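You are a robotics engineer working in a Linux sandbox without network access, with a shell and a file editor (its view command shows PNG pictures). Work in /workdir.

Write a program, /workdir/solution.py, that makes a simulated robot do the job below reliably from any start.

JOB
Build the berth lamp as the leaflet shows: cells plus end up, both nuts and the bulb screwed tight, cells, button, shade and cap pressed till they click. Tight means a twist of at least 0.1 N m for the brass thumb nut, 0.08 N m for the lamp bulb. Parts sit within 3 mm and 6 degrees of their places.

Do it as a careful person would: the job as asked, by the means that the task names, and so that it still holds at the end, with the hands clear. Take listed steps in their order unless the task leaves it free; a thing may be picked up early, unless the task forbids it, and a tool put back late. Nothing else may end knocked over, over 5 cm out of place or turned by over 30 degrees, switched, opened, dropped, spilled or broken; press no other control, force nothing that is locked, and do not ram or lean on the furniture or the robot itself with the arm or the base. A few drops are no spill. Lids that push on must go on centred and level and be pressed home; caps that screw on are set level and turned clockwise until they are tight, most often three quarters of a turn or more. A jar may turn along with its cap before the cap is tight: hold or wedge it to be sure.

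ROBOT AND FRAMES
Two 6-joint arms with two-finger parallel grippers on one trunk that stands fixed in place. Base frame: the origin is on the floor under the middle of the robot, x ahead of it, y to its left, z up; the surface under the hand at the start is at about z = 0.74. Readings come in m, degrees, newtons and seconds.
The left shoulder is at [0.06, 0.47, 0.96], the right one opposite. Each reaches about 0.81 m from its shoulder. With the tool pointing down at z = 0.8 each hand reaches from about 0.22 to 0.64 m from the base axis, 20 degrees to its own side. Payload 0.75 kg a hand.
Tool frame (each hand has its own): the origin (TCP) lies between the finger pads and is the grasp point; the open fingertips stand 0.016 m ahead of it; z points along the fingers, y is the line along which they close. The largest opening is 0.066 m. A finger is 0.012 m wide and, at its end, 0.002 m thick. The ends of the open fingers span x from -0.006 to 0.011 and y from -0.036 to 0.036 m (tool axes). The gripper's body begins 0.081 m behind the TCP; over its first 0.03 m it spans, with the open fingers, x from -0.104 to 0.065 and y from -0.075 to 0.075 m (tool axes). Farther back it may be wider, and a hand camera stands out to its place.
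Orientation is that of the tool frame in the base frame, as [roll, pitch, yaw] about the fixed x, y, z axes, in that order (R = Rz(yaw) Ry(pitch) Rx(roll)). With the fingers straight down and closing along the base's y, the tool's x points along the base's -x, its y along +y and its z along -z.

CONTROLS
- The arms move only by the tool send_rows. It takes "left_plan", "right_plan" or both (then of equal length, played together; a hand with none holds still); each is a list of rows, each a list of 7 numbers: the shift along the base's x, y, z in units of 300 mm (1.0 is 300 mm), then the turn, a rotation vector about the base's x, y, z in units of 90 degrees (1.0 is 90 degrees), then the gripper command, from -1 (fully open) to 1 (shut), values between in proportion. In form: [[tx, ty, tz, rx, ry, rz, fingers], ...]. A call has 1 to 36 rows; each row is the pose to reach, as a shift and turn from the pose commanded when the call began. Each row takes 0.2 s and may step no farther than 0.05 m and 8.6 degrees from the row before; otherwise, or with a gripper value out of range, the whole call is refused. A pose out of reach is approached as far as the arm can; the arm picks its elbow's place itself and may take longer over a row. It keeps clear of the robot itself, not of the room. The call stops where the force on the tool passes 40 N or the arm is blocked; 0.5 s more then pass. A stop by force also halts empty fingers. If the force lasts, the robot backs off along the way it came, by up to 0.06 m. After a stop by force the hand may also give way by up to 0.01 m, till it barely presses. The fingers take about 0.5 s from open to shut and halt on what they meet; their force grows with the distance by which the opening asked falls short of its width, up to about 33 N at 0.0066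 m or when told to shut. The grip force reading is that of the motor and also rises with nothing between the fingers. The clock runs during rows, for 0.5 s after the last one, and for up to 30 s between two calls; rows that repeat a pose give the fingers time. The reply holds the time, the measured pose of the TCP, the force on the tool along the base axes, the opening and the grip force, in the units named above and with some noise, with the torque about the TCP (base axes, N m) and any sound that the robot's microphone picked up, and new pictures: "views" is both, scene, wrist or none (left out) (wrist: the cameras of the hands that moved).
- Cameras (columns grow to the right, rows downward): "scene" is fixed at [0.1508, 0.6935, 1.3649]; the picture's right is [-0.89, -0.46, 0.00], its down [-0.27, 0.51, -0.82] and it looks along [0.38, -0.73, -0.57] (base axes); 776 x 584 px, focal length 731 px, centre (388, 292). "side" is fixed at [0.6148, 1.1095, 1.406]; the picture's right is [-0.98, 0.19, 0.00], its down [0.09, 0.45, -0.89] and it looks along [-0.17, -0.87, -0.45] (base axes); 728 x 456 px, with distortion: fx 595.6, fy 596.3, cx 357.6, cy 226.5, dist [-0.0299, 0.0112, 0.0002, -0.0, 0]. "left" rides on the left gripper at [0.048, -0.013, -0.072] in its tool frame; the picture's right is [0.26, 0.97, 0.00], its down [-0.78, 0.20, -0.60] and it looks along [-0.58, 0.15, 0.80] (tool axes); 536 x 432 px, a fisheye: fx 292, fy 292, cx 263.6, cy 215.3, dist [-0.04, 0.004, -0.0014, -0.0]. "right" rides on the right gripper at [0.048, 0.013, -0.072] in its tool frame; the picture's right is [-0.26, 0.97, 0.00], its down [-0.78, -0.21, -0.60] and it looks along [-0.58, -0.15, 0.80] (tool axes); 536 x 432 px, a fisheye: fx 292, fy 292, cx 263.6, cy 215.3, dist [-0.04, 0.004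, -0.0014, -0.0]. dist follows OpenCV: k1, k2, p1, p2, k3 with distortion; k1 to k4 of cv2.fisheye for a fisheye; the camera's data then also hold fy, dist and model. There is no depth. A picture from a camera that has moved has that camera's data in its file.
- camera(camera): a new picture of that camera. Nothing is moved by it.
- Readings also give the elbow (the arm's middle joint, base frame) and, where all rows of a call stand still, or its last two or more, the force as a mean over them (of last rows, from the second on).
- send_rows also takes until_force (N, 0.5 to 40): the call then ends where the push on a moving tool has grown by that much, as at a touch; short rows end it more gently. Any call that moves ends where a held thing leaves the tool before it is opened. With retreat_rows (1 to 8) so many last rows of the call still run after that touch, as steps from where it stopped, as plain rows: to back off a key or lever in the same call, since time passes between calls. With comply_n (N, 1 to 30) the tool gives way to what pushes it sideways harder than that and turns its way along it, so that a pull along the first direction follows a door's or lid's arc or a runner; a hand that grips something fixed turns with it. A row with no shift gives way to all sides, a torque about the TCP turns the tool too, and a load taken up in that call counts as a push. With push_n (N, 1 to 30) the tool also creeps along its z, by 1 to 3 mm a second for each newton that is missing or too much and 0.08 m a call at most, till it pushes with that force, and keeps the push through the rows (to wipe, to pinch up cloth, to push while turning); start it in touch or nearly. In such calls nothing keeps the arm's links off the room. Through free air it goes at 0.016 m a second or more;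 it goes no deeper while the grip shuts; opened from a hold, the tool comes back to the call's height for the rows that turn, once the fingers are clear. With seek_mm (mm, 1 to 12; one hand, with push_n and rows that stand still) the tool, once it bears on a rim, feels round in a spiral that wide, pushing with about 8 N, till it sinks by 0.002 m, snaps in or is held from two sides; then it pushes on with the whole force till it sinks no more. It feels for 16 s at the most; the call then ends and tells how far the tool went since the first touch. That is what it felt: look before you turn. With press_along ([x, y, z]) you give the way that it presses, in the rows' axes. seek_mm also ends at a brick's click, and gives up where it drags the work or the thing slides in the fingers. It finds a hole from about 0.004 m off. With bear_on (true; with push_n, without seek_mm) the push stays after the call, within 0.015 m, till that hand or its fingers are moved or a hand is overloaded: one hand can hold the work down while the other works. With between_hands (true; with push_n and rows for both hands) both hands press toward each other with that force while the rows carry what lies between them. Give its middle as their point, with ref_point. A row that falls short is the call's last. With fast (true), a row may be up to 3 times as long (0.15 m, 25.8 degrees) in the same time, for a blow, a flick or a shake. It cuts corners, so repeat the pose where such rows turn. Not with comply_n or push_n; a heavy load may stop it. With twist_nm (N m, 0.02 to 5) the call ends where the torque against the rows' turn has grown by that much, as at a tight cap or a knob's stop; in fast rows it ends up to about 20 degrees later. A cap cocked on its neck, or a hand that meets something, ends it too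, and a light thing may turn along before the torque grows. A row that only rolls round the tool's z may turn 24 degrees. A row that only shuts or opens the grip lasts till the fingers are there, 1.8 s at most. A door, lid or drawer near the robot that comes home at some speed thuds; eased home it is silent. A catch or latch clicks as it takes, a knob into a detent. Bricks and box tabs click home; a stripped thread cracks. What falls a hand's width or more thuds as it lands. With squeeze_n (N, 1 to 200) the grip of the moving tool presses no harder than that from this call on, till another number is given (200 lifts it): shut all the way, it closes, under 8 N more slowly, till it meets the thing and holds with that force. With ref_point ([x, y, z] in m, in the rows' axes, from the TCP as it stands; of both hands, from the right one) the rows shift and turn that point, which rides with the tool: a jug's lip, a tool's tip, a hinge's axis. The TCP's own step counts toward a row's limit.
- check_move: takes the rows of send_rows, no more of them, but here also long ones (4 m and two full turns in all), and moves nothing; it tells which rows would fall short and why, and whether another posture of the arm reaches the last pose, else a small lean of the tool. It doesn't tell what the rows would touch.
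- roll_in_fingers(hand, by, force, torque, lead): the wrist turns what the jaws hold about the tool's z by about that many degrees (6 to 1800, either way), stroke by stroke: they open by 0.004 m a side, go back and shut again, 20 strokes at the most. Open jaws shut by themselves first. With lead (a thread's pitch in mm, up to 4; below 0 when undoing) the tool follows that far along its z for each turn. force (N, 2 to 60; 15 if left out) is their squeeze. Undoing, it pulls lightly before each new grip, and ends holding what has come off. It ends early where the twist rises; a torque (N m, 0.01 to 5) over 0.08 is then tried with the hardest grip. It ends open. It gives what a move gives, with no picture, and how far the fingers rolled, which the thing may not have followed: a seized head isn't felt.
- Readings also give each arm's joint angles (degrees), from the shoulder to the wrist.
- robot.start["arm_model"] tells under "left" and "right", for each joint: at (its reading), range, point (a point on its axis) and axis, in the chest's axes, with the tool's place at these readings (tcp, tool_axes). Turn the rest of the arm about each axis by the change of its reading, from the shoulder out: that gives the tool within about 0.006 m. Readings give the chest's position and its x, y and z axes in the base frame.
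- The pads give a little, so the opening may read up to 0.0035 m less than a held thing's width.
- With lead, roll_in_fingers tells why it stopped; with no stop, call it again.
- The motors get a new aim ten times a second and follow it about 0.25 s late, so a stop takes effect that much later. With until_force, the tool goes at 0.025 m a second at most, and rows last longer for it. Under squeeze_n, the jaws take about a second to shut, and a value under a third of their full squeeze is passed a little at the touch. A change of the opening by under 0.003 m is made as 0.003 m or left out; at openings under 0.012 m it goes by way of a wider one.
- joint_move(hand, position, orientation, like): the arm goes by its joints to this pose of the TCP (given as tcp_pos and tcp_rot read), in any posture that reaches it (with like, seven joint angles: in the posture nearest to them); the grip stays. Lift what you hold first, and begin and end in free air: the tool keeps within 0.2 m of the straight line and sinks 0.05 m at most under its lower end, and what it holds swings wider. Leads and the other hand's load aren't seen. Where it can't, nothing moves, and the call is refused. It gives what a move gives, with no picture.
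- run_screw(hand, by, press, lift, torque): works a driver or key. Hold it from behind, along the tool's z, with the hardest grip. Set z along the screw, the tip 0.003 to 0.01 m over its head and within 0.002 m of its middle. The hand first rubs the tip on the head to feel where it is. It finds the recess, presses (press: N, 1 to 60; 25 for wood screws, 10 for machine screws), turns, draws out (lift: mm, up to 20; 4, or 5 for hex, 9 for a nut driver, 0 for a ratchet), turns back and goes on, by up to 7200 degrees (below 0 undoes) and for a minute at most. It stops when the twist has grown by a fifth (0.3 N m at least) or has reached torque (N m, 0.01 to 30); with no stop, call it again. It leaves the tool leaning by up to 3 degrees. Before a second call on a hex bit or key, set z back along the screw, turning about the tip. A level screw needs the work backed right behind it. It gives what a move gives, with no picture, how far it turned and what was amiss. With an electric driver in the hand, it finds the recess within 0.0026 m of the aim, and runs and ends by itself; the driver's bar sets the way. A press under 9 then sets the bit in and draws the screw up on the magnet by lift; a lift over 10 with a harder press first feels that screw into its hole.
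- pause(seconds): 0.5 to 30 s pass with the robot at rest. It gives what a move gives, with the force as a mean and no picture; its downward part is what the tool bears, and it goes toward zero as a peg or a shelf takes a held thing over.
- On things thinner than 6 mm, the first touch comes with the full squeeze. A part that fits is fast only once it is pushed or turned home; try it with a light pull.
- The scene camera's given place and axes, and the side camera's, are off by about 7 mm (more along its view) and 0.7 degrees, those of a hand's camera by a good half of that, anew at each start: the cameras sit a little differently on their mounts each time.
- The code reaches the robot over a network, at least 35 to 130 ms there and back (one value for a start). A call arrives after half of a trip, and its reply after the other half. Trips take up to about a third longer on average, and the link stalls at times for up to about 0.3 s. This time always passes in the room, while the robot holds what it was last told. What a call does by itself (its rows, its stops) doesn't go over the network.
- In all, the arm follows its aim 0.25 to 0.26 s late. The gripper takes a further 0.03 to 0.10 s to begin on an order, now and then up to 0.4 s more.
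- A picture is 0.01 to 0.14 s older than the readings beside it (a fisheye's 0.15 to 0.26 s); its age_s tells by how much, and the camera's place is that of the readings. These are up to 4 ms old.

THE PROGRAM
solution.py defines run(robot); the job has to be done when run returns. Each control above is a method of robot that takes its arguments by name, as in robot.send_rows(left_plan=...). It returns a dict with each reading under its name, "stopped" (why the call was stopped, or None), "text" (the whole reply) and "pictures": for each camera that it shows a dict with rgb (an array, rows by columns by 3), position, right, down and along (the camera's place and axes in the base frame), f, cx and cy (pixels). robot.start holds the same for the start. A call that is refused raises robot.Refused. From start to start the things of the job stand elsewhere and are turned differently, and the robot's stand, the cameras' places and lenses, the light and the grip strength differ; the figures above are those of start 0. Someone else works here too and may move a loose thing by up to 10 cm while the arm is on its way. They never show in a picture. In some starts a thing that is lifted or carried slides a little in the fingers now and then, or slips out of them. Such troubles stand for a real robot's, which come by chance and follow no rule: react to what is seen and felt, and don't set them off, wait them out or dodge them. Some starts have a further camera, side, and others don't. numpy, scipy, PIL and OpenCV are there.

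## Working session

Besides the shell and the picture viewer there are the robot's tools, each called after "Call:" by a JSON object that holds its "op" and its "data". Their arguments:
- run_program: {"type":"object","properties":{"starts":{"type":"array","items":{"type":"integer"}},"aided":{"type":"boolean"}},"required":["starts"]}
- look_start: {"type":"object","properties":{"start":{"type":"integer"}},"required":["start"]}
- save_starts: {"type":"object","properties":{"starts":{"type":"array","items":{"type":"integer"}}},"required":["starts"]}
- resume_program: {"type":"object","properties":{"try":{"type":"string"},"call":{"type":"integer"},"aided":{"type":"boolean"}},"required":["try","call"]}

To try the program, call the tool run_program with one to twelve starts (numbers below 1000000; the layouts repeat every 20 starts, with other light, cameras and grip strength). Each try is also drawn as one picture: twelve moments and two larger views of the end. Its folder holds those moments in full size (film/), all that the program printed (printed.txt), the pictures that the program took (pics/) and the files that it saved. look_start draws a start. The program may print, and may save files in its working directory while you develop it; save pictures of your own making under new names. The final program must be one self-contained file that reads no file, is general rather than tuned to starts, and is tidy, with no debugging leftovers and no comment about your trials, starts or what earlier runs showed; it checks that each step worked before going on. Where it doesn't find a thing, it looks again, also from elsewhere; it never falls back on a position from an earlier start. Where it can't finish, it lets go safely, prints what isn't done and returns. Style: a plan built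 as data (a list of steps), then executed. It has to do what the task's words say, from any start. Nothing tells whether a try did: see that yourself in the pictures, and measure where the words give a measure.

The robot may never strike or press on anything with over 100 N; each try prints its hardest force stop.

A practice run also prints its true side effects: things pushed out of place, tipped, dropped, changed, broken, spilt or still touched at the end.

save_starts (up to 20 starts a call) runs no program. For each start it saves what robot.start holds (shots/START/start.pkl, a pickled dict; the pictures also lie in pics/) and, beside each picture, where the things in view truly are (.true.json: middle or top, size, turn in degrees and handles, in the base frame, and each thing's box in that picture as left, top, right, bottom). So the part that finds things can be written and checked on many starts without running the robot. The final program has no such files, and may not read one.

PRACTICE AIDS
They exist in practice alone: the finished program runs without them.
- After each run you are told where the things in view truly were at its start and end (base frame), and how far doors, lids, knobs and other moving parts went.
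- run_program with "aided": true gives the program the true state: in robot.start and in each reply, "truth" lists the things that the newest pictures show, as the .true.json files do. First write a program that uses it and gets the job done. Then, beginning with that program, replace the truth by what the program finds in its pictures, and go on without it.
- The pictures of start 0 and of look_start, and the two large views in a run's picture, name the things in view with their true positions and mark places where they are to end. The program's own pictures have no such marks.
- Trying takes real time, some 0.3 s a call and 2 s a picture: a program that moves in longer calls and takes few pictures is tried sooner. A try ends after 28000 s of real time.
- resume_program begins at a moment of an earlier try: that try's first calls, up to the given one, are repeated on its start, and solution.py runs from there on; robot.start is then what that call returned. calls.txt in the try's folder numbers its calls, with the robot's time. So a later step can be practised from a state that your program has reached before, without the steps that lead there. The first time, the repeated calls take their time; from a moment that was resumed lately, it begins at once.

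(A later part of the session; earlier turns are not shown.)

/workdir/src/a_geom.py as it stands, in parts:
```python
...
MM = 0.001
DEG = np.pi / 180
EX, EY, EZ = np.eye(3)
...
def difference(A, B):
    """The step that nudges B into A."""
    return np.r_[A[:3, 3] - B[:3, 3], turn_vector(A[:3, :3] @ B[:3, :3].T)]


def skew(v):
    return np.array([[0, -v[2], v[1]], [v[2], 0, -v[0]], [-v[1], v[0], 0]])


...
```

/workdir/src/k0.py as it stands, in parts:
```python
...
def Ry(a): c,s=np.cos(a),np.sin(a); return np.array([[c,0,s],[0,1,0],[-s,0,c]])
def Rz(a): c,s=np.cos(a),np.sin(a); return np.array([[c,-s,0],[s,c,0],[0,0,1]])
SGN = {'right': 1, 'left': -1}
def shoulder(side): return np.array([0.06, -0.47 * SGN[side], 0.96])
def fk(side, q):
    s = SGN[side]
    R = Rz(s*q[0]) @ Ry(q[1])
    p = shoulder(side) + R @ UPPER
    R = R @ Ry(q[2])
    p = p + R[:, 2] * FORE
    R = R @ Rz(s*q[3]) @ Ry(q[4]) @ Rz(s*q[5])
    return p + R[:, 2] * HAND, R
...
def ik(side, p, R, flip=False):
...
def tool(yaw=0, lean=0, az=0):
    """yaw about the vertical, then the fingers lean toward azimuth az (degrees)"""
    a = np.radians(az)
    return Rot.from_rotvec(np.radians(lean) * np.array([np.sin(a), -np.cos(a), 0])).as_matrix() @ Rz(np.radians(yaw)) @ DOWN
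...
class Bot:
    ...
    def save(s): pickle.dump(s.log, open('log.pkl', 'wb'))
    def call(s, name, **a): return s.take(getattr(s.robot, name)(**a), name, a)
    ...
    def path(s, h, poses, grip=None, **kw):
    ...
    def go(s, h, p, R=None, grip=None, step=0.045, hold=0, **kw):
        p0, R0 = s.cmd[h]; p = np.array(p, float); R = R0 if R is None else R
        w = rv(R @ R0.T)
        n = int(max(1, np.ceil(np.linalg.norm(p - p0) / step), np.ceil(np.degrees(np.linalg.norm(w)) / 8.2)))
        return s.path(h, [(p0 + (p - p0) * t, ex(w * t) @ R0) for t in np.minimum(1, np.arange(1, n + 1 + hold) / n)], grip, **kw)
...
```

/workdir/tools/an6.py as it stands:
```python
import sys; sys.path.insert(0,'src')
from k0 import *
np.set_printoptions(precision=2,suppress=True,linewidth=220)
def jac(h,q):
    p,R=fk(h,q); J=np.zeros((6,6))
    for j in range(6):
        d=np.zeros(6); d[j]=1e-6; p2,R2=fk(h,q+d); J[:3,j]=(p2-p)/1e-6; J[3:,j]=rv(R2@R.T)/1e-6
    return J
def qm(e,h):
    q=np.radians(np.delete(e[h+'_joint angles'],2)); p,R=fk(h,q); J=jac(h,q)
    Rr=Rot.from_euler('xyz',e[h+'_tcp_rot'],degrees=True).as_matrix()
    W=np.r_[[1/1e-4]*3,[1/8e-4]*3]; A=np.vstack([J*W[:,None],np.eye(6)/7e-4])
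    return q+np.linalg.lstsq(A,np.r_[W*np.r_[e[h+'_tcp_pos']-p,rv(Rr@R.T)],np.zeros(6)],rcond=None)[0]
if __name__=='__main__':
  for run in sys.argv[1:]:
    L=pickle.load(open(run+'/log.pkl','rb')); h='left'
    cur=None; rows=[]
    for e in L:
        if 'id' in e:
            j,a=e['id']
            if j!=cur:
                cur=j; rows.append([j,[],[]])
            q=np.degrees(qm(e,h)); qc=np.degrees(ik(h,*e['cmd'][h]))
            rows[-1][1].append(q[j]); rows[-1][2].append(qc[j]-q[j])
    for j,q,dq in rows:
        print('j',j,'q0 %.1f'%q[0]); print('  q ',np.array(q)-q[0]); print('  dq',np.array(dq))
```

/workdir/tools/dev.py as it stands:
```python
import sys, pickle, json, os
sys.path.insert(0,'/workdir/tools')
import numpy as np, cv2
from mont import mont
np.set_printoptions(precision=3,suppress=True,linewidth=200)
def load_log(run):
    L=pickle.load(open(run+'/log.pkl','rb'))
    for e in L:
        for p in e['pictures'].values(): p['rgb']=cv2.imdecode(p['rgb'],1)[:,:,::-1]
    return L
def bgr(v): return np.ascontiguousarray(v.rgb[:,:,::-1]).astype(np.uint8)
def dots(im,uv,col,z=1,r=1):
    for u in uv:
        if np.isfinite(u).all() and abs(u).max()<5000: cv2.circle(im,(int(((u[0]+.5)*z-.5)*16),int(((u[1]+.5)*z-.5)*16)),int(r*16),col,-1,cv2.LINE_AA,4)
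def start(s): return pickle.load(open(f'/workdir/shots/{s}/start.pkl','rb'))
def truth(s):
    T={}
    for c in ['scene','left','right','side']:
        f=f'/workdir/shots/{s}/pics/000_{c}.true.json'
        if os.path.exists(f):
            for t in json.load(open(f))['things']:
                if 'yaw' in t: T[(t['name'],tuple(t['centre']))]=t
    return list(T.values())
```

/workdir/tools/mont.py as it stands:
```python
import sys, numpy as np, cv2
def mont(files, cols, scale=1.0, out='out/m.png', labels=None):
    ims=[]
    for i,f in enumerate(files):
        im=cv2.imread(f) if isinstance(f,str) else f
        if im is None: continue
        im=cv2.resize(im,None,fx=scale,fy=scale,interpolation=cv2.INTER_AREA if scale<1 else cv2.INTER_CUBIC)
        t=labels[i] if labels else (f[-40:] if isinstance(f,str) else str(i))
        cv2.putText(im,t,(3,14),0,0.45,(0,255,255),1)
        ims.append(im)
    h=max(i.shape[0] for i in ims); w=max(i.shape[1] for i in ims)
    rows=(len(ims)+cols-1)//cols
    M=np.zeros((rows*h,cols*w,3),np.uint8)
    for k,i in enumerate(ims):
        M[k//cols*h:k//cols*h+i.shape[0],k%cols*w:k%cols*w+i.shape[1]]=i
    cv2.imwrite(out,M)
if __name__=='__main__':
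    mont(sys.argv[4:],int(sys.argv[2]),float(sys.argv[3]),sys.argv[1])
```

```bash
cd /workdir && cat > tools/an8.py <<'E'
import sys; sys.path.insert(0,'/workdir/tools'); sys.path.insert(0,'/workdir/src')
from dev import *
exec(open('src/a_geom.py').read())
import k0
from an6 import qm,jac
O=pickle.load(open('out/poses.pkl','rb'))
U=np.r_[[MM]*3,[DEG]*3]
def frames(side,q):
    s=k0.SGN[side]; Rz,Ry=k0.Rz,k0.Ry
    sh=k0.shoulder(side); R0=Rz(s*q[0]); R1=R0@Ry(q[1]); el=sh+R1@k0.UPPER; R2=R1@Ry(q[2]); wr=el+R2[:,2]*.3; R3=R2@Rz(s*q[3]); R4=R3@Ry(q[4]); R5=R4@Rz(s*q[5])
    P=[sh,sh,el,wr,wr,wr]; A=[s*EZ,R0[:,1],R1[:,1],s*R2[:,2],R3[:,1],s*R4[:,2]]
    masses=[(0.79,sh+R1@[0.0207,0,0.2065],1),(0.32,el+R2[:,2]*.106,2),(0.41,el+R2[:,2]*.251,3),(0.115,wr+R4[:,2]*.047,4),(0.25+.42+.17,wr+R5@[-.017,0,.1],5)]
    tau=np.array([sum(np.cross(c-P[j],-9.8*m*EZ)@A[j] for m,c,k in masses if k>=j) for j in range(6)])
    return P,A,tau,wr+R5[:,2]*k0.HAND,R5
for run,side in (('runs/004_start1','left'),('runs/004_start1','right'),('runs/005_start0','left'),('runs/005_start9','left')):
    D=[o for o in O if o['run']==run and o['side']==side and o['share']>0.42 and np.sqrt(o['cov'][2,2])<2.5e-3]
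    rows={k:[] for k in ('off','sag','mount','base','sin')}; y=[]; W=[]
    for o in D:
        q=qm(o['e'],side); P,A,tau,p,R=frames(side,q); c=o['cam'][:3,3]
        J=np.array([np.r_[np.cross(a,c-pp),a] for a,pp in zip(A,P)]).T
        rows['off'].append(J*1.5*DEG); rows['sag'].append((J*tau*[0,.1,.2,1,1,0])[:,1:5]*DEG*1.5); rows['sin'].append(np.c_[J*np.sin(q),J*np.cos(q)]*.5*DEG)
        rows['mount'].append(np.kron(np.eye(2),R)*U*[.5,.5,.5,.4,.4,.4])
        B=np.eye(6); B[:3,3:]=-skew(c-[.5,0,.75]); rows['base'].append(B*U*[3,3,3,.5,.5,.5])
        y.append(difference(o['cam'],o['read']@o['mount'])); W.append(np.linalg.inv(np.linalg.cholesky(o['cov'])))
    print(run,side,len(D),'tau',tau)
    for keys in (['off'],['off','mount'],['off','sag','mount'],['off','sag','mount','base'],['off','sag','mount','base','sin']):
        H=np.concatenate([np.array(rows[k]) for k in keys],2); A_=np.concatenate([w@h for w,h in zip(W,H)]); b=np.concatenate([w@v for w,v in zip(W,y)])
        x=np.linalg.solve(A_.T@A_+np.eye(A_.shape[1]),A_.T@b); r=(np.array(y)-H@x)/U
        print('  ',keys,'chi2/n %.2f'%(((b-A_@x)**2).mean()),'mad',np.median(abs(r),0).round(2),'|x|2 %.1f'%(x@x))
        if len(keys)==3: print('      ',x.round(1))
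E
python tools/an8.py
```

```text
runs/004_start1 left 18 tau [ 0.    9.99  4.27  0.28  0.21 -0.  ]
   ['off'] chi2/n 24.03 mad [0.47 0.49 0.35 0.12 0.17 0.09] |x|2 1.3
   ['off', 'mount'] chi2/n 19.21 mad [0.45 0.46 0.37 0.12 0.15 0.09] |x|2 6.2
   ['off', 'sag', 'mount'] chi2/n 14.83 mad [0.51 0.54 0.4  0.12 0.13 0.07] |x|2 10.5
       [-0.3  0.8 -0.7  0.2  0.8 -0.5 -0.4  0.2 -0.2  0.  -1.7 -0.1 -2.1  0.2  0.  -0.9]
   ['off', 'sag', 'mount', 'base'] chi2/n 1.59 mad [0.26 0.17 0.26 0.04 0.08 0.05] |x|2 4.1
   ['off', 'sag', 'mount', 'base', 'sin'] chi2/n 1.03 mad [0.24 0.16 0.19 0.04 0.07 0.05] |x|2 5.8
runs/004_start1 right 8 tau [0.   9.66 4.33 0.32 0.37 0.  ]
   ['off'] chi2/n 8.42 mad [0.87 0.72 0.53 0.1  0.23 0.13] |x|2 2.2
   ['off', 'mount'] chi2/n 4.21 mad [0.7  0.77 0.61 0.15 0.14 0.09] |x|2 19.4
   ['off', 'sag', 'mount'] chi2/n 3.45 mad [0.69 0.64 0.69 0.09 0.22 0.08] |x|2 27.0
       [ 0.3 -0.5  0.6 -0.1 -1.2 -0.9  0.1 -0.   0.5  0.3  2.1 -0.1  4.2  0.6 -1.1  0.5]
   ['off', 'sag', 'mount', 'base'] chi2/n 0.93 mad [0.24 0.37 0.18 0.09 0.07 0.05] |x|2 7.7
   ['off', 'sag', 'mount', 'base', 'sin'] chi2/n 0.55 mad [0.35 0.27 0.46 0.09 0.12 0.03] |x|2 9.2
runs/005_start0 left 42 tau [0.   5.86 3.58 0.31 0.14 0.  ]
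   ['off'] chi2/n 2.96 mad [0.5  1.01 1.37 0.18 0.32 0.1 ] |x|2 3.5
   ['off', 'mount'] chi2/n 0.84 mad [0.32 0.26 0.63 0.05 0.19 0.04] |x|2 38.2
   ['off', 'sag', 'mount'] chi2/n 0.69 mad [0.39 0.42 0.47 0.1  0.15 0.05] |x|2 9.4
       [-0.4 -0.6  0.6  1.4 -0.7  0.8  0.3 -0.3  0.   0.2 -0.5  0.7 -1.9  0.   0.6 -0.6]
   ['off', 'sag', 'mount', 'base'] chi2/n 0.51 mad [0.2  0.18 0.31 0.05 0.11 0.03] |x|2 9.8
   ['off', 'sag', 'mount', 'base', 'sin'] chi2/n 0.41 mad [0.12 0.17 0.23 0.04 0.06 0.02] |x|2 11.9
runs/005_start9 left 43 tau [0.   5.89 3.57 0.31 0.14 0.  ]
   ['off'] chi2/n 20.46 mad [1.52 3.78 0.38 1.22 0.34 0.24] |x|2 19.3
   ['off', 'mount'] chi2/n 3.41 mad [0.44 1.05 0.58 0.14 0.08 0.15] |x|2 207.7
   ['off', 'sag', 'mount'] chi2/n 2.12 mad [0.2  1.13 0.32 0.23 0.05 0.13] |x|2 133.7
       [ 0.5  1.3 -0.6 -2.7  1.9 -1.5 -0.5 -0.4 -0.4  0.4 -9.5 -0.8 -3.6 -0.7  1.2  3.3]
   ['off', 'sag', 'mount', 'base'] chi2/n 0.93 mad [0.18 0.4  0.36 0.06 0.1  0.06] |x|2 28.3
   ['off', 'sag', 'mount', 'base', 'sin'] chi2/n 0.71 mad [0.15 0.21 0.25 0.04 0.07 0.03] |x|2 32.8
```

```bash
cd /workdir && python - <<'E'
s=open('tools/an8.py').read()
s=s.replace("U*[3,3,3,.5,.5,.5]","U*[10,10,10,.3,.3,.3]").replace("J*1.5*DEG","J*2.5*DEG")
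s=s.replace("for keys in (['off'],['off','mount'],['off','sag','mount'],['off','sag','mount','base'],['off','sag','mount','base','sin']):","rows['shift']=[b[:,:3] for b in rows['base']]; rows['tool']=[m[:,:3]*20 for m in rows['mount']]\n    for keys in (['off','mount','shift'],['off','sag','mount','shift'],['off','sag','mount','tool'],['off','sag','mount','base']):")
s=s.replace("if len(keys)==3: ","")
exec(s)
E
```

```text
runs/004_start1 left 18 tau [ 0.    9.99  4.27  0.28  0.21 -0.  ]
   ['off', 'mount', 'shift'] chi2/n 2.33 mad [0.62 0.17 0.37 0.06 0.19 0.05] |x|2 1.9
       [ 0.   0.1  0.1  0.1  0.4  0.1  0.3  0.7  0.2  0.2 -0.4  0.6  0.6  0.1  0.3]
   ['off', 'sag', 'mount', 'shift'] chi2/n 2.20 mad [0.57 0.21 0.37 0.07 0.17 0.06] |x|2 1.8
       [ 0.   0.   0.1  0.1  0.4  0.1  0.   0.1 -0.  -0.   0.3  0.8  0.1  0.2 -0.3  0.6  0.6  0.1  0.2]
   ['off', 'sag', 'mount', 'tool'] chi2/n 14.81 mad [0.51 0.53 0.36 0.11 0.12 0.07] |x|2 2.6
       [-0.2  0.5 -0.4  0.1  0.5 -0.4 -0.4  0.2 -0.2  0.  -0.  -0.  -0.   0.2  0.1 -1.2 -0.1 -0.  -0.1]
   ['off', 'sag', 'mount', 'base'] chi2/n 1.59 mad [0.26 0.17 0.26 0.04 0.08 0.05] |x|2 1.8
       [-0.   0.   0.1  0.1  0.4 -0.   0.   0.1 -0.1 -0.1  0.2  0.7 -0.3  0.4 -0.3 -0.   0.6 -0.   0.2  0.3 -0.6 -0.1]
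runs/004_start1 right 8 tau [0.   9.66 4.33 0.32 0.37 0.  ]
   ['off', 'mount', 'shift'] chi2/n 1.44 mad [0.6  0.15 0.41 0.08 0.15 0.09] |x|2 1.9
       [ 0.   0.  -0.2 -0.1 -0.6 -0.5  0.1 -0.1  0.9  0.  -0.1  0.  -0.6 -0.  -0.1]
   ['off', 'sag', 'mount', 'shift'] chi2/n 1.29 mad [0.6  0.24 0.39 0.08 0.18 0.07] |x|2 4.3
       [ 0.1 -0.1 -0.1 -0.1 -0.6 -0.5  0.1 -0.1  0.2  0.1 -0.3 -0.3  1.7  0.1 -0.2  0.1 -0.6 -0.  -0.1]
   ['off', 'sag', 'mount', 'tool'] chi2/n 3.28 mad [0.75 0.59 0.84 0.08 0.26 0.1 ] |x|2 3.5
       [ 0.2 -0.4  0.4 -0.1 -0.8 -0.5  0.2 -0.1  0.5  0.4  0.  -0.   0.   0.7 -1.1  0.3  0.1 -0.   0.3]
   ['off', 'sag', 'mount', 'base'] chi2/n 0.91 mad [0.24 0.37 0.21 0.09 0.06 0.05] |x|2 4.4
       [ 0.1 -0.3  0.  -0.1 -0.6 -0.5  0.3 -0.2 -0.1  0.1 -0.2  0.   0.7  0.4 -0.1 -0.1 -0.6 -0.1 -0.5  0.1  1.5 -0.1]
runs/005_start0 left 42 tau [0.   5.86 3.58 0.31 0.14 0.  ]
   ['off', 'mount', 'shift'] chi2/n 0.58 mad [0.2  0.2  0.34 0.03 0.11 0.03] |x|2 12.4
       [-0.3 -0.   0.1  0.9 -0.5  0.4 -2.6  1.6 -0.8 -0.3  0.7 -0.8 -0.3  0.1  0.2]
   ['off', 'sag', 'mount', 'shift'] chi2/n 0.51 mad [0.2  0.23 0.28 0.05 0.1  0.03] |x|2 9.4
       [-0.3 -0.1  0.3  0.8 -0.5  0.5  0.1 -0.3  0.2  0.5 -2.3  0.9  0.9 -0.1  0.7 -0.5 -0.3  0.1  0.3]
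   ['off', 'sag', 'mount', 'tool'] chi2/n 0.68 mad [0.41 0.4  0.46 0.09 0.17 0.04] |x|2 1.9
       [-0.2 -0.3  0.3  0.8 -0.4  0.6  0.3 -0.3  0.   0.1 -0.   0.  -0.   0.1  0.6 -0.1 -0.   0.1 -0.1]
   ['off', 'sag', 'mount', 'base'] chi2/n 0.50 mad [0.17 0.18 0.29 0.04 0.09 0.03] |x|2 6.8
       [-0.3  0.   0.3  0.8 -0.5  0.5  0.1 -0.3  0.1  0.5 -1.6  0.6  0.5 -0.4  0.5 -0.4 -0.1  0.   0.6 -0.9 -0.2  0.1]
runs/005_start9 left 43 tau [0.   5.89 3.57 0.31 0.14 0.  ]
   ['off', 'mount', 'shift'] chi2/n 1.19 mad [0.35 0.46 0.42 0.09 0.13 0.09] |x|2 17.8
       [ 0.5  0.2  0.1 -1.6  1.1 -1.  -0.1 -2.3 -1.7 -0.  -0.5  1.6  1.1 -0.1  0.3]
   ['off', 'sag', 'mount', 'shift'] chi2/n 1.13 mad [0.3  0.52 0.41 0.1  0.12 0.09] |x|2 16.9
       [ 0.5  0.3 -0.  -1.6  1.1 -1.1 -0.1 -0.1 -0.4  0.  -0.5 -1.5 -2.5 -0.4 -0.2  1.2  1.1 -0.1  0.3]
   ['off', 'sag', 'mount', 'tool'] chi2/n 2.08 mad [0.15 1.05 0.38 0.24 0.09 0.12] |x|2 10.4
       [ 0.3  0.8 -0.4 -1.7  1.2 -1.2 -0.6 -0.4 -0.2  0.3 -0.  -0.  -0.  -0.3  1.1  1.2 -0.5 -0.1 -0.2]
   ['off', 'sag', 'mount', 'base'] chi2/n 0.94 mad [0.2  0.4  0.37 0.05 0.11 0.06] |x|2 15.7
       [ 0.4  0.2  0.  -1.6  1.1 -1.1 -0.1 -0.2  0.   0.2 -1.9 -0.7 -1.1  0.5  0.3  0.9  0.9 -0.1 -0.   1.7 -0.4 -0.3]
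```

```bash
cd /workdir
cat > exp/e4.py <<'E'

def run(robot):
    b = Bot(robot)
    try:
        body(b)
    finally:
        b.save()

def body(b):
    h = 'left'
    b.go('right', [0.32, -0.30, 1.0], tool(0), hold=2)
    b.go(h, [0.35, 0.02, 0.88], tool(-30), hold=2)
    b.call('joint_move', hand='left', position=[0.35, 0.02, 0.88], orientation=list(Rot.from_matrix(tool(-30)).as_euler('xyz', degrees=True)))
    q0 = ik(h, *b.cmd[h])
    def to(q, tag, n=1):
        b.path(h, [fk(h, q)] * n); b.log[-1]['id'] = tag
    for j, amp in ((0, 1.0), (1, 3.0), (2, 2.0), (4, 2.0)):
        e = np.eye(6)[j] * np.pi / 180
        to(q0 - amp * e, (j, 'back')); to(q0, (j, 'fwd'))
        for s in (0.5, 1, 3):
            b.call('pause', seconds=s); b.log[-1]['id'] = (j, 'pause')
        for k in range(1, 15):
            to(q0 + 0.04 * k * e, (j, 'step'))
        to(q0 + amp * e, (j, 'back')); to(q0, (j, 'rev'))
        for k in range(1, 9):
            to(q0 - 0.1 * k * e, (j, 'step'))
        # decaying swing
        for c in (0.0, 0.3, -0.2):
            b.path(h, [fk(h, q0 + (c + a * amp * 0.8) * e) for a in (1, 1, -0.85, -0.85, 0.7, 0.7, -0.58, -0.58, 0.47, 0.47, -0.38, -0.38, 0.3, 0.3, -0.2, -0.2, 0.1, 0.1, 0)]); b.log[-1]['id'] = (j, 'swing')
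E
cat src/k0.py exp/e4.py > solution.py
```

```text
(no output)
```

Call:
{"op": "run_program", "data": {"starts": [0,1,2,3], "aided": true}}

```text
start 0: the program ran to its end; ended at 163 s after 131 calls; force stops 0; side effects: none; picture: runs/006_start0/film.png
truly, at the start (base frame, m): contact plate middle [0.593, 0.14, 0.76], turned -78.0 degrees; green cell middle [0.498, 0.324, 0.747], turned -95.0 degrees; green cell middle [0.473, 0.14, 0.78], turned -90.0 degrees; green cell middle [0.375, 0.057, 0.747], turned 47.0 degrees; brass thumb nut middle [0.436, 0.301, 0.749], turned 21.0 degrees; brass thumb nut middle [0.56, 0.246, 0.761], turned -124.0 degrees; lamp bulb middle [0.416, -0.329, 0.752], turned 140.0 degrees; dimmer button middle [0.415, -0.153, 0.748], turned 69.0 degrees; lamp shade middle [0.598, -0.17, 0.815], turned -90.0 degrees; shade cap middle [0.44, -0.256, 0.762], turned 103.0 degrees; lamp foot middle [0.533, -0.02, 0.789], turned -90.0 degrees; lamp parts board middle [0.553, -0.02, 0.753], turned -90.0 degrees
truly, at the end (base frame, m): contact plate middle [0.593, 0.14, 0.76], turned -78.0 degrees; green cell middle [0.498, 0.324, 0.747], turned -95.0 degrees; green cell middle [0.473, 0.14, 0.78], turned -90.0 degrees; green cell middle [0.375, 0.057, 0.747], turned 47.0 degrees; brass thumb nut middle [0.436, 0.301, 0.749], turned 21.0 degrees; brass thumb nut middle [0.56, 0.246, 0.761], turned -124.0 degrees; lamp bulb middle [0.416, -0.329, 0.752], turned 140.0 degrees; dimmer button middle [0.415, -0.153, 0.748], turned 69.0 degrees; lamp shade middle [0.598, -0.17, 0.815], turned -90.0 degrees; shade cap middle [0.44, -0.256, 0.762], turned 103.0 degrees; lamp foot middle [0.533, -0.02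, 0.789], turned -90.0 degrees; lamp parts board middle [0.553, -0.02, 0.753], turned -90.0 degrees

start 1: the program ran to its end; ended at 170 s after 131 calls; force stops 0; side effects: none; picture: runs/006_start1/film.png
truly, at the start (base frame, m): contact plate middle [0.593, 0.19, 0.76], turned -78.0 degrees; green cell middle [0.526, 0.288, 0.759], turned -2.0 degrees; green cell middle [0.473, 0.19, 0.78], turned -90.0 degrees; green cell middle [0.411, 0.092, 0.747], turned -158.0 degrees; brass thumb nut middle [0.455, 0.366, 0.749], turned 154.0 degrees; brass thumb nut middle [0.659, 0.306, 0.761], turned -163.0 degrees; lamp bulb middle [0.45, -0.226, 0.764], turned 133.0 degrees; dimmer button middle [0.394, -0.165, 0.748], turned 81.0 degrees; lamp shade middle [0.598, -0.12, 0.815], turned -90.0 degrees; shade cap middle [0.463, -0.302, 0.75], turned 94.0 degrees; lamp foot middle [0.533, 0.03, 0.789], turned -90.0 degrees; lamp parts board middle [0.553, 0.03, 0.753], turned -90.0 degrees; red t-shirt middle [0.676, 0.487, 0.784], its own corners (two of the hem, then the upper outer ends) [[0.77, 0.496, 0.743], [0.666, 0.468, 0.742], [0.757, 0.616, 0.752], [0.745, 0.428, 0.741]], the middle of its top edge [0.566, 0.52, 0.745], 12% lying open
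truly, at the end (base frame, m): contact plate middle [0.593, 0.19, 0.76], turned -78.0 degrees; green cell middle [0.526, 0.288, 0.759], turned -2.0 degrees; green cell middle [0.473, 0.19, 0.78], turned -90.0 degrees; green cell middle [0.411, 0.092, 0.747], turned -158.0 degrees; brass thumb nut middle [0.455, 0.366, 0.749], turned 154.0 degrees; brass thumb nut middle [0.659, 0.306, 0.761], turned -163.0 degrees; lamp bulb middle [0.45, -0.226, 0.764], turned 133.0 degrees; dimmer button middle [0.394, -0.165, 0.748], turned 81.0 degrees; lamp shade middle [0.598, -0.12, 0.815], turned -90.0 degrees; shade cap middle [0.463, -0.302, 0.75], turned 94.0 degrees; lamp foot middle [0.533, 0.03, 0.789], turned -90.0 degrees; lamp parts board middle [0.553, 0.03, 0.753], turned -90.0 degrees

start 2: the program ran to its end; ended at 161 s after 131 calls; force stops 0; side effects: none; picture: runs/006_start2/film.png
truly, at the start (base frame, m): contact plate middle [0.593, 0.19, 0.76], turned -78.0 degrees; green cell middle [0.48, 0.397, 0.747], turned -57.0 degrees; green cell middle [0.41, 0.185, 0.747], turned 3.0 degrees; green cell middle [0.396, 0.139, 0.747], turned -52.0 degrees; brass thumb nut middle [0.474, 0.296, 0.761], turned -70.0 degrees; brass thumb nut middle [0.571, 0.314, 0.761], turned -29.0 degrees; lamp bulb middle [0.545, -0.315, 0.752], turned -8.0 degrees; dimmer button middle [0.39, -0.205, 0.748], turned -180.0 degrees; lamp shade middle [0.598, -0.12, 0.815], turned -90.0 degrees; shade cap middle [0.434, -0.113, 0.762], turned 62.0 degrees; lamp foot middle [0.533, 0.03, 0.789], turned -90.0 degrees; lamp parts board middle [0.553, 0.03, 0.753], turned -90.0 degrees
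truly, at the end (base frame, m): contact plate middle [0.593, 0.19, 0.76], turned -78.0 degrees; green cell middle [0.48, 0.397, 0.747], turned -57.0 degrees; green cell middle [0.41, 0.185, 0.747], turned 3.0 degrees; green cell middle [0.396, 0.139, 0.747], turned -52.0 degrees; brass thumb nut middle [0.474, 0.296, 0.761], turned -70.0 degrees; brass thumb nut middle [0.571, 0.314, 0.761], turned -29.0 degrees; lamp bulb middle [0.545, -0.315, 0.752], turned -8.0 degrees; dimmer button middle [0.39, -0.205, 0.748], turned -180.0 degrees; lamp shade middle [0.598, -0.12, 0.815], turned -90.0 degrees; shade cap middle [0.434, -0.113, 0.762], turned 62.0 degrees; lamp foot middle [0.533, 0.03, 0.789], turned -90.0 degrees; lamp parts board middle [0.553, 0.03, 0.753], turned -90.0 degrees; lamp leaflet middle [0.806, 0.024, 0.873], turned -93.0 degrees

start 3: the program ran to its end; ended at 173 s after 131 calls; force stops 0; side effects: none; picture: runs/006_start3/film.png
truly, at the start (base frame, m): contact plate middle [0.593, 0.14, 0.76], turned -78.0 degrees; green cell middle [0.489, 0.31, 0.747], turned 8.0 degrees; green cell middle [0.473, 0.14, 0.78], turned -90.0 degrees; green cell middle [0.4, 0.017, 0.747], turned -93.0 degrees; brass thumb nut middle [0.439, 0.267, 0.761], turned -37.0 degrees; brass thumb nut middle [0.617, 0.255, 0.761], turned 55.0 degrees; lamp bulb middle [0.574, -0.299, 0.764], turned -58.0 degrees; dimmer button middle [0.52, -0.374, 0.748], turned 57.0 degrees; lamp shade middle [0.635, -0.186, 0.815], turned 179.0 degrees; shade cap middle [0.465, -0.332, 0.759], turned 96.0 degrees; lamp foot middle [0.533, -0.02, 0.789], turned -90.0 degrees; lamp parts board middle [0.553, -0.02, 0.753], turned -90.0 degrees
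truly, at the end (base frame, m): contact plate middle [0.593, 0.14, 0.76], turned -78.0 degrees; green cell middle [0.489, 0.31, 0.747], turned 8.0 degrees; green cell middle [0.473, 0.14, 0.78], turned -90.0 degrees; green cell middle [0.4, 0.017, 0.747], turned -93.0 degrees; brass thumb nut middle [0.439, 0.267, 0.761], turned -37.0 degrees; brass thumb nut middle [0.617, 0.255, 0.761], turned 55.0 degrees; lamp bulb middle [0.574, -0.299, 0.764], turned -58.0 degrees; dimmer button middle [0.52, -0.374, 0.748], turned 57.0 degrees; lamp shade middle [0.635, -0.186, 0.815], turned 179.0 degrees; shade cap middle [0.465, -0.332, 0.759], turned 96.0 degrees; lamp foot middle [0.533, -0.02, 0.789], turned -90.0 degrees; lamp parts board middle [0.553, -0.02, 0.753], turned -90.0 degrees
```

```bash
cd /workdir && ls runs && cat > tools/an9.py <<'E'
import sys; sys.path.insert(0,'src'); sys.path.insert(0,'tools')
from k0 import *
from an6 import qm
for run in sys.argv[1:]:
    L=pickle.load(open(run+'/log.pkl','rb')); h='left'; print(run,'wall',round(L[0]['wall']%10000),round(L[-1]['wall']%10000),'sim',L[-1]['time_s'])
    q0=np.degrees(ik(h,np.array([0.35,0.02,0.88]),tool(-30))); last=None
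    for e in L:
        if 'id' in e:
            j,t=e['id']; q=np.degrees(qm(e,h))[j]-q0[j]
            if last is None or j!=last[0]: print('\n j',j,end=' ')
            if last!=(j,t): print('|',t,end=' ')
            print('%.2f'%q,end=' '); last=(j,t)
    print()
E
python tools/an9.py runs/006*
```

```text
002_start11
003_start1
004_start1
005_start0
005_start9
006_start0
006_start1
006_start2
006_start3
runs/006_start0 wall 9056 9182 sim 162.5

 j 0 | back -0.85 | fwd -0.22 | pause -0.22 -0.19 -0.17 | step -0.17 -0.13 -0.12 -0.08 -0.03 -0.04 -0.01 0.02 0.09 0.13 0.14 0.17 0.28 0.29 | back 0.71 | rev 0.16 | step 0.00 -0.01 -0.14 -0.25 -0.38 -0.51 -0.51 -0.65 | swing -0.06 0.26 -0.23 
 j 1 | back -0.13 | fwd 0.39 | pause 0.43 0.47 0.49 | step 0.50 0.53 0.55 0.58 0.62 0.68 0.73 0.90 0.91 0.91 0.93 0.94 0.98 1.00 | back 3.31 | rev 3.05 | step 2.98 2.95 2.79 2.36 2.31 2.29 2.27 2.27 | swing 1.79 1.91 1.54 
 j 2 | back -1.36 | fwd -0.33 | pause -0.25 -0.26 -0.27 | step -0.17 -0.15 -0.08 -0.07 0.21 0.25 0.27 0.31 0.47 0.51 0.74 0.72 0.71 0.72 | back 1.74 | rev 0.73 | step 0.23 0.14 0.13 -0.04 -0.27 -0.58 -0.59 -0.59 | swing 0.14 0.43 0.14 
 j 4 | back -1.45 | fwd -0.64 | pause -0.22 -0.22 -0.16 | step -0.16 -0.16 -0.16 -0.14 -0.15 -0.15 -0.12 -0.15 -0.15 -0.15 -0.14 -0.14 -0.13 -0.13 | back 1.38 | rev 0.57 | step 0.24 0.24 -0.07 -0.20 -0.23 -0.54 -0.54 -0.54 | swing 0.12 0.28 -0.36 
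runs/006_start1 wall 9055 9188 sim 170.4

 j 0 | back -0.83 | fwd -0.23 | pause -0.17 -0.15 -0.12 | step -0.13 -0.13 -0.12 -0.08 -0.08 -0.00 0.00 0.02 0.07 0.09 0.14 0.19 0.22 0.26 | back 0.72 | rev 0.12 | step 0.02 -0.03 -0.19 -0.22 -0.42 -0.45 -0.61 -0.77 | swing -0.11 0.19 -0.24 
 j 1 | back 0.16 | fwd 0.33 | pause 0.39 0.40 0.49 | step 0.51 0.52 0.53 0.57 0.67 0.70 0.71 0.72 0.72 0.76 0.87 0.89 0.90 0.91 | back 3.38 | rev 3.37 | step 3.29 3.25 3.22 2.77 2.74 2.70 2.60 2.29 | swing 1.94 2.00 1.67 
 j 2 | back -1.55 | fwd -0.49 | pause -0.19 -0.17 -0.05 | step -0.05 -0.06 -0.05 0.00 0.15 0.16 0.35 0.41 0.42 0.43 0.43 0.44 0.44 0.51 | back 1.96 | rev 0.83 | step 0.21 0.21 0.06 -0.00 -0.18 -0.20 -0.55 -0.65 | swing 0.42 0.45 0.13 
 j 4 | back -1.88 | fwd -0.54 | pause -0.27 -0.26 -0.22 | step -0.25 -0.24 -0.24 -0.23 -0.24 -0.23 -0.20 -0.20 -0.23 0.58 0.61 0.66 0.65 0.65 | back 1.36 | rev 0.45 | step -0.04 -0.00 -0.01 -0.03 -0.04 -0.21 -0.21 -0.24 | swing -0.04 0.29 -0.54 
runs/006_start2 wall 9056 9182 sim 161.2

 j 0 | back -0.76 | fwd -0.23 | pause -0.06 -0.04 -0.04 | step -0.04 -0.02 -0.02 0.07 0.08 0.08 0.08 0.20 0.21 0.21 0.31 0.33 0.37 0.38 | back 0.91 | rev 0.16 | step 0.06 -0.01 -0.14 -0.21 -0.36 -0.48 -0.49 -0.63 | swing 0.10 0.40 -0.14 
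 j 1 | back -0.11 | fwd 0.36 | pause 0.47 0.49 0.55 | step 0.57 0.58 0.59 0.61 0.59 0.60 0.63 0.60 1.07 1.09 1.15 1.15 1.16 1.17 | back 3.40 | rev 2.82 | step 2.73 2.66 2.62 2.60 2.59 2.57 2.54 2.54 | swing 1.83 1.99 1.68 
 j 2 | back -1.15 | fwd 0.02 | pause 0.03 0.05 0.09 | step 0.09 0.14 0.14 0.14 0.15 0.33 0.39 0.71 0.66 0.65 0.65 0.65 0.65 0.75 | back 1.91 | rev 0.62 | step 0.32 -0.15 -0.17 -0.18 -0.18 -0.20 -0.24 -0.22 | swing 0.35 0.66 -0.05 
 j 4 | back -1.66 | fwd -0.34 | pause -0.33 -0.29 -0.25 | step -0.25 -0.24 -0.24 -0.23 -0.26 -0.26 -0.27 -0.24 -0.24 -0.24 -0.23 0.33 0.35 0.44 | back 1.22 | rev -0.02 | step -0.06 -0.06 -0.04 -0.04 -0.34 -0.35 -0.35 -0.35 | swing 0.03 0.35 -0.06 
runs/006_start3 wall 9056 9192 sim 172.9

 j 0 | back -0.83 | fwd -0.25 | pause -0.24 -0.23 -0.21 | step -0.20 -0.19 -0.19 0.08 0.16 0.19 0.19 0.28 0.29 0.29 0.29 0.36 0.37 0.49 | back 0.82 | rev 0.27 | step 0.01 -0.09 -0.18 -0.36 -0.41 -0.47 -0.50 -0.56 | swing 0.00 0.41 -0.22 
 j 1 | back -0.29 | fwd -0.03 | pause 0.06 0.10 0.16 | step 0.17 0.19 0.21 0.54 0.56 0.57 0.60 0.61 0.84 0.86 0.87 0.88 0.91 0.92 | back 3.41 | rev 3.09 | step 3.06 3.02 2.99 2.69 2.67 2.63 2.55 2.26 | swing 1.66 2.35 1.41 
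 j 2 | back -2.05 | fwd -1.16 | pause -1.04 -1.00 -0.96 | step -0.96 -0.48 -0.19 -0.10 -0.09 0.05 0.14 0.21 0.36 0.42 0.43 0.93 0.92 0.93 | back 2.43 | rev 1.55 | step 0.87 0.43 0.23 0.11 0.05 0.04 -0.23 -0.63 | swing 0.34 0.55 0.14 
 j 4 | back -1.73 | fwd -0.51 | pause -0.45 -0.43 -0.34 | step -0.31 -0.26 -0.26 -0.26 -0.25 -0.24 -0.24 -0.27 -0.26 -0.26 -0.28 -0.27 -0.28 -0.27 | back 1.45 | rev 0.22 | step 0.17 0.17 -0.34 -0.37 -0.37 -0.37 -0.38 -0.75 | swing 0.06 0.05 -0.19 
```

```bash
cd /workdir && cat > tools/an10.py <<'E'
import sys; sys.path.insert(0,'src'); sys.path.insert(0,'tools')
from k0 import *
from an6 import qm,jac
for run in sys.argv[1:]:
    L=pickle.load(open(run+'/log.pkl','rb')); h='left'; X=[];Y=[];J_=[]
    for e in L:
        if 'id' in e and e['call']=='send_rows':
            q=qm(e,h); dq=ik(h,*e['cmd'][h])-q; X.append(dq); Y.append(jac(h,q).T@np.r_[e[h+'_contact_force'],e[h+'_torque']]); J_.append(q[1]>0.5)
    X=np.array(X);Y=np.array(Y); J_=np.array(J_); X=X[J_];Y=Y[J_]; o=[]
    for j in range(6):
        p=np.polyfit(X[:,j],Y[:,j],1); o.append('j%d k=%.0f b=%.2f r=%.2f'%(j,p[0],p[1],np.std(Y[:,j]-np.polyval(p,X[:,j]))))
    print(run,' | '.join(o))
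st=pickle.load(open('shots/0/start.pkl','rb')); print({k:v for k,v in st['pictures']['left'].items() if k!='rgb'}); print([k for k in st])
E
python tools/an10.py runs/005* runs/006*; python - <<'E'
import sys; sys.path.insert(0,'/workdir/tools')
from dev import *
import glob
for s in range(20):
    N={}
    for f in glob.glob(f'/workdir/shots/{s}/pics/*.true.json'):
        for t in json.load(open(f))['things']: N[t['name']]=t
    b=np.array(N['lamp parts board']['centre'])*[1,1,0]
    print(s,b[:2],[(n[:12],(np.array(t['centre'])-b).round(2).tolist(),t.get('yaw'),t.get('size') if s<2 else '') for n,t in N.items() if not any(k in n for k in ('cell','nut','bulb','button','shade','foot','board','plate'))])
E
```

```text
runs/005_start0 j0 k=-29 b=0.13 r=0.29 | j1 k=-17 b=0.44 r=1.20 | j2 k=-19 b=-0.56 r=1.90 | j3 k=-11 b=-0.11 r=0.11 | j4 k=-61 b=0.84 r=1.38 | j5 k=-2 b=0.02 r=0.02
runs/005_start9 j0 k=-37 b=0.09 r=0.31 | j1 k=-15 b=0.22 r=1.39 | j2 k=-48 b=-1.31 r=2.25 | j3 k=-7 b=-0.05 r=0.12 | j4 k=-92 b=1.20 r=1.62 | j5 k=-2 b=0.01 r=0.02
runs/006_start0 j0 k=-58 b=0.11 r=0.30 | j1 k=-31 b=-0.63 r=0.86 | j2 k=-182 b=-0.45 r=1.35 | j3 k=4 b=-0.00 r=0.12 | j4 k=-73 b=0.18 r=0.93 | j5 k=3 b=-0.01 r=0.02
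runs/006_start1 j0 k=-31 b=0.02 r=0.27 | j1 k=-27 b=-0.56 r=0.77 | j2 k=-179 b=-0.15 r=1.29 | j3 k=10 b=-0.02 r=0.11 | j4 k=-101 b=0.10 r=0.90 | j5 k=-1 b=-0.00 r=0.02
runs/006_start2 j0 k=-51 b=0.07 r=0.27 | j1 k=-35 b=-0.76 r=0.87 | j2 k=-33 b=0.02 r=1.60 | j3 k=-1 b=-0.01 r=0.11 | j4 k=-118 b=0.11 r=0.94 | j5 k=0 b=-0.00 r=0.02
runs/006_start3 j0 k=-3 b=-0.02 r=0.27 | j1 k=-23 b=-0.32 r=0.91 | j2 k=-72 b=-0.00 r=1.58 | j3 k=9 b=0.01 r=0.11 | j4 k=-37 b=0.31 r=1.06 | j5 k=2 b=-0.01 r=0.02
{'position': array([0.28, 0.11, 1.13]), 'right': array([-0.26,  0.97,  0.01]), 'down': array([0.78, 0.2 , 0.59]), 'along': array([ 0.57,  0.16, -0.8 ]), 'f': 292.0, 'cx': 263.6, 'cy': 215.3, 'fy': 292.0, 'dist': array([-0.04,  0.  , -0.  , -0.  ]), 'model': 'fisheye', 'age_s': 0.247}
['stopped', 'text', 'time_s', 'left_tcp_pos', 'left_tcp_rot', 'left_contact_force', 'left_torque', 'left_finger_gap', 'left_grip_force', 'left_joint angles', 'left_elbow', 'right_tcp_pos', 'right_tcp_rot', 'right_contact_force', 'right_torque', 'right_finger_gap', 'right_grip_force', 'right_joint angles', 'right_elbow', 'chest position', 'chest axes', 'pictures', 'arm_model']
0 [ 0.553 -0.02 ] []
1 [0.553 0.03 ] [('red t-shirt', [0.12, 0.46, 0.78], None, None)]
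2 [0.553 0.03 ] []
3 [ 0.553 -0.02 ] []
4 [0.553 0.03 ] [('red t-shirt', [0.12, 0.46, 0.78], None, '')]
5 [0.553 0.03 ] []
6 [ 0.553 -0.07 ] []
7 [0.553 0.03 ] []
8 [ 0.553 -0.02 ] []
9 [0.553 0.03 ] []
10 [ 0.553 -0.07 ] []
11 [0.553 0.03 ] [('lamp leaflet', [0.25, -0.02, 0.87], -87.0, '')]
12 [0.553 0.03 ] []
13 [0.553 0.03 ] []
14 [0.553 0.03 ] []Traceback (most recent call last):
  File "<stdin>", line 8, in <module>
KeyError: 'lamp parts board'
```

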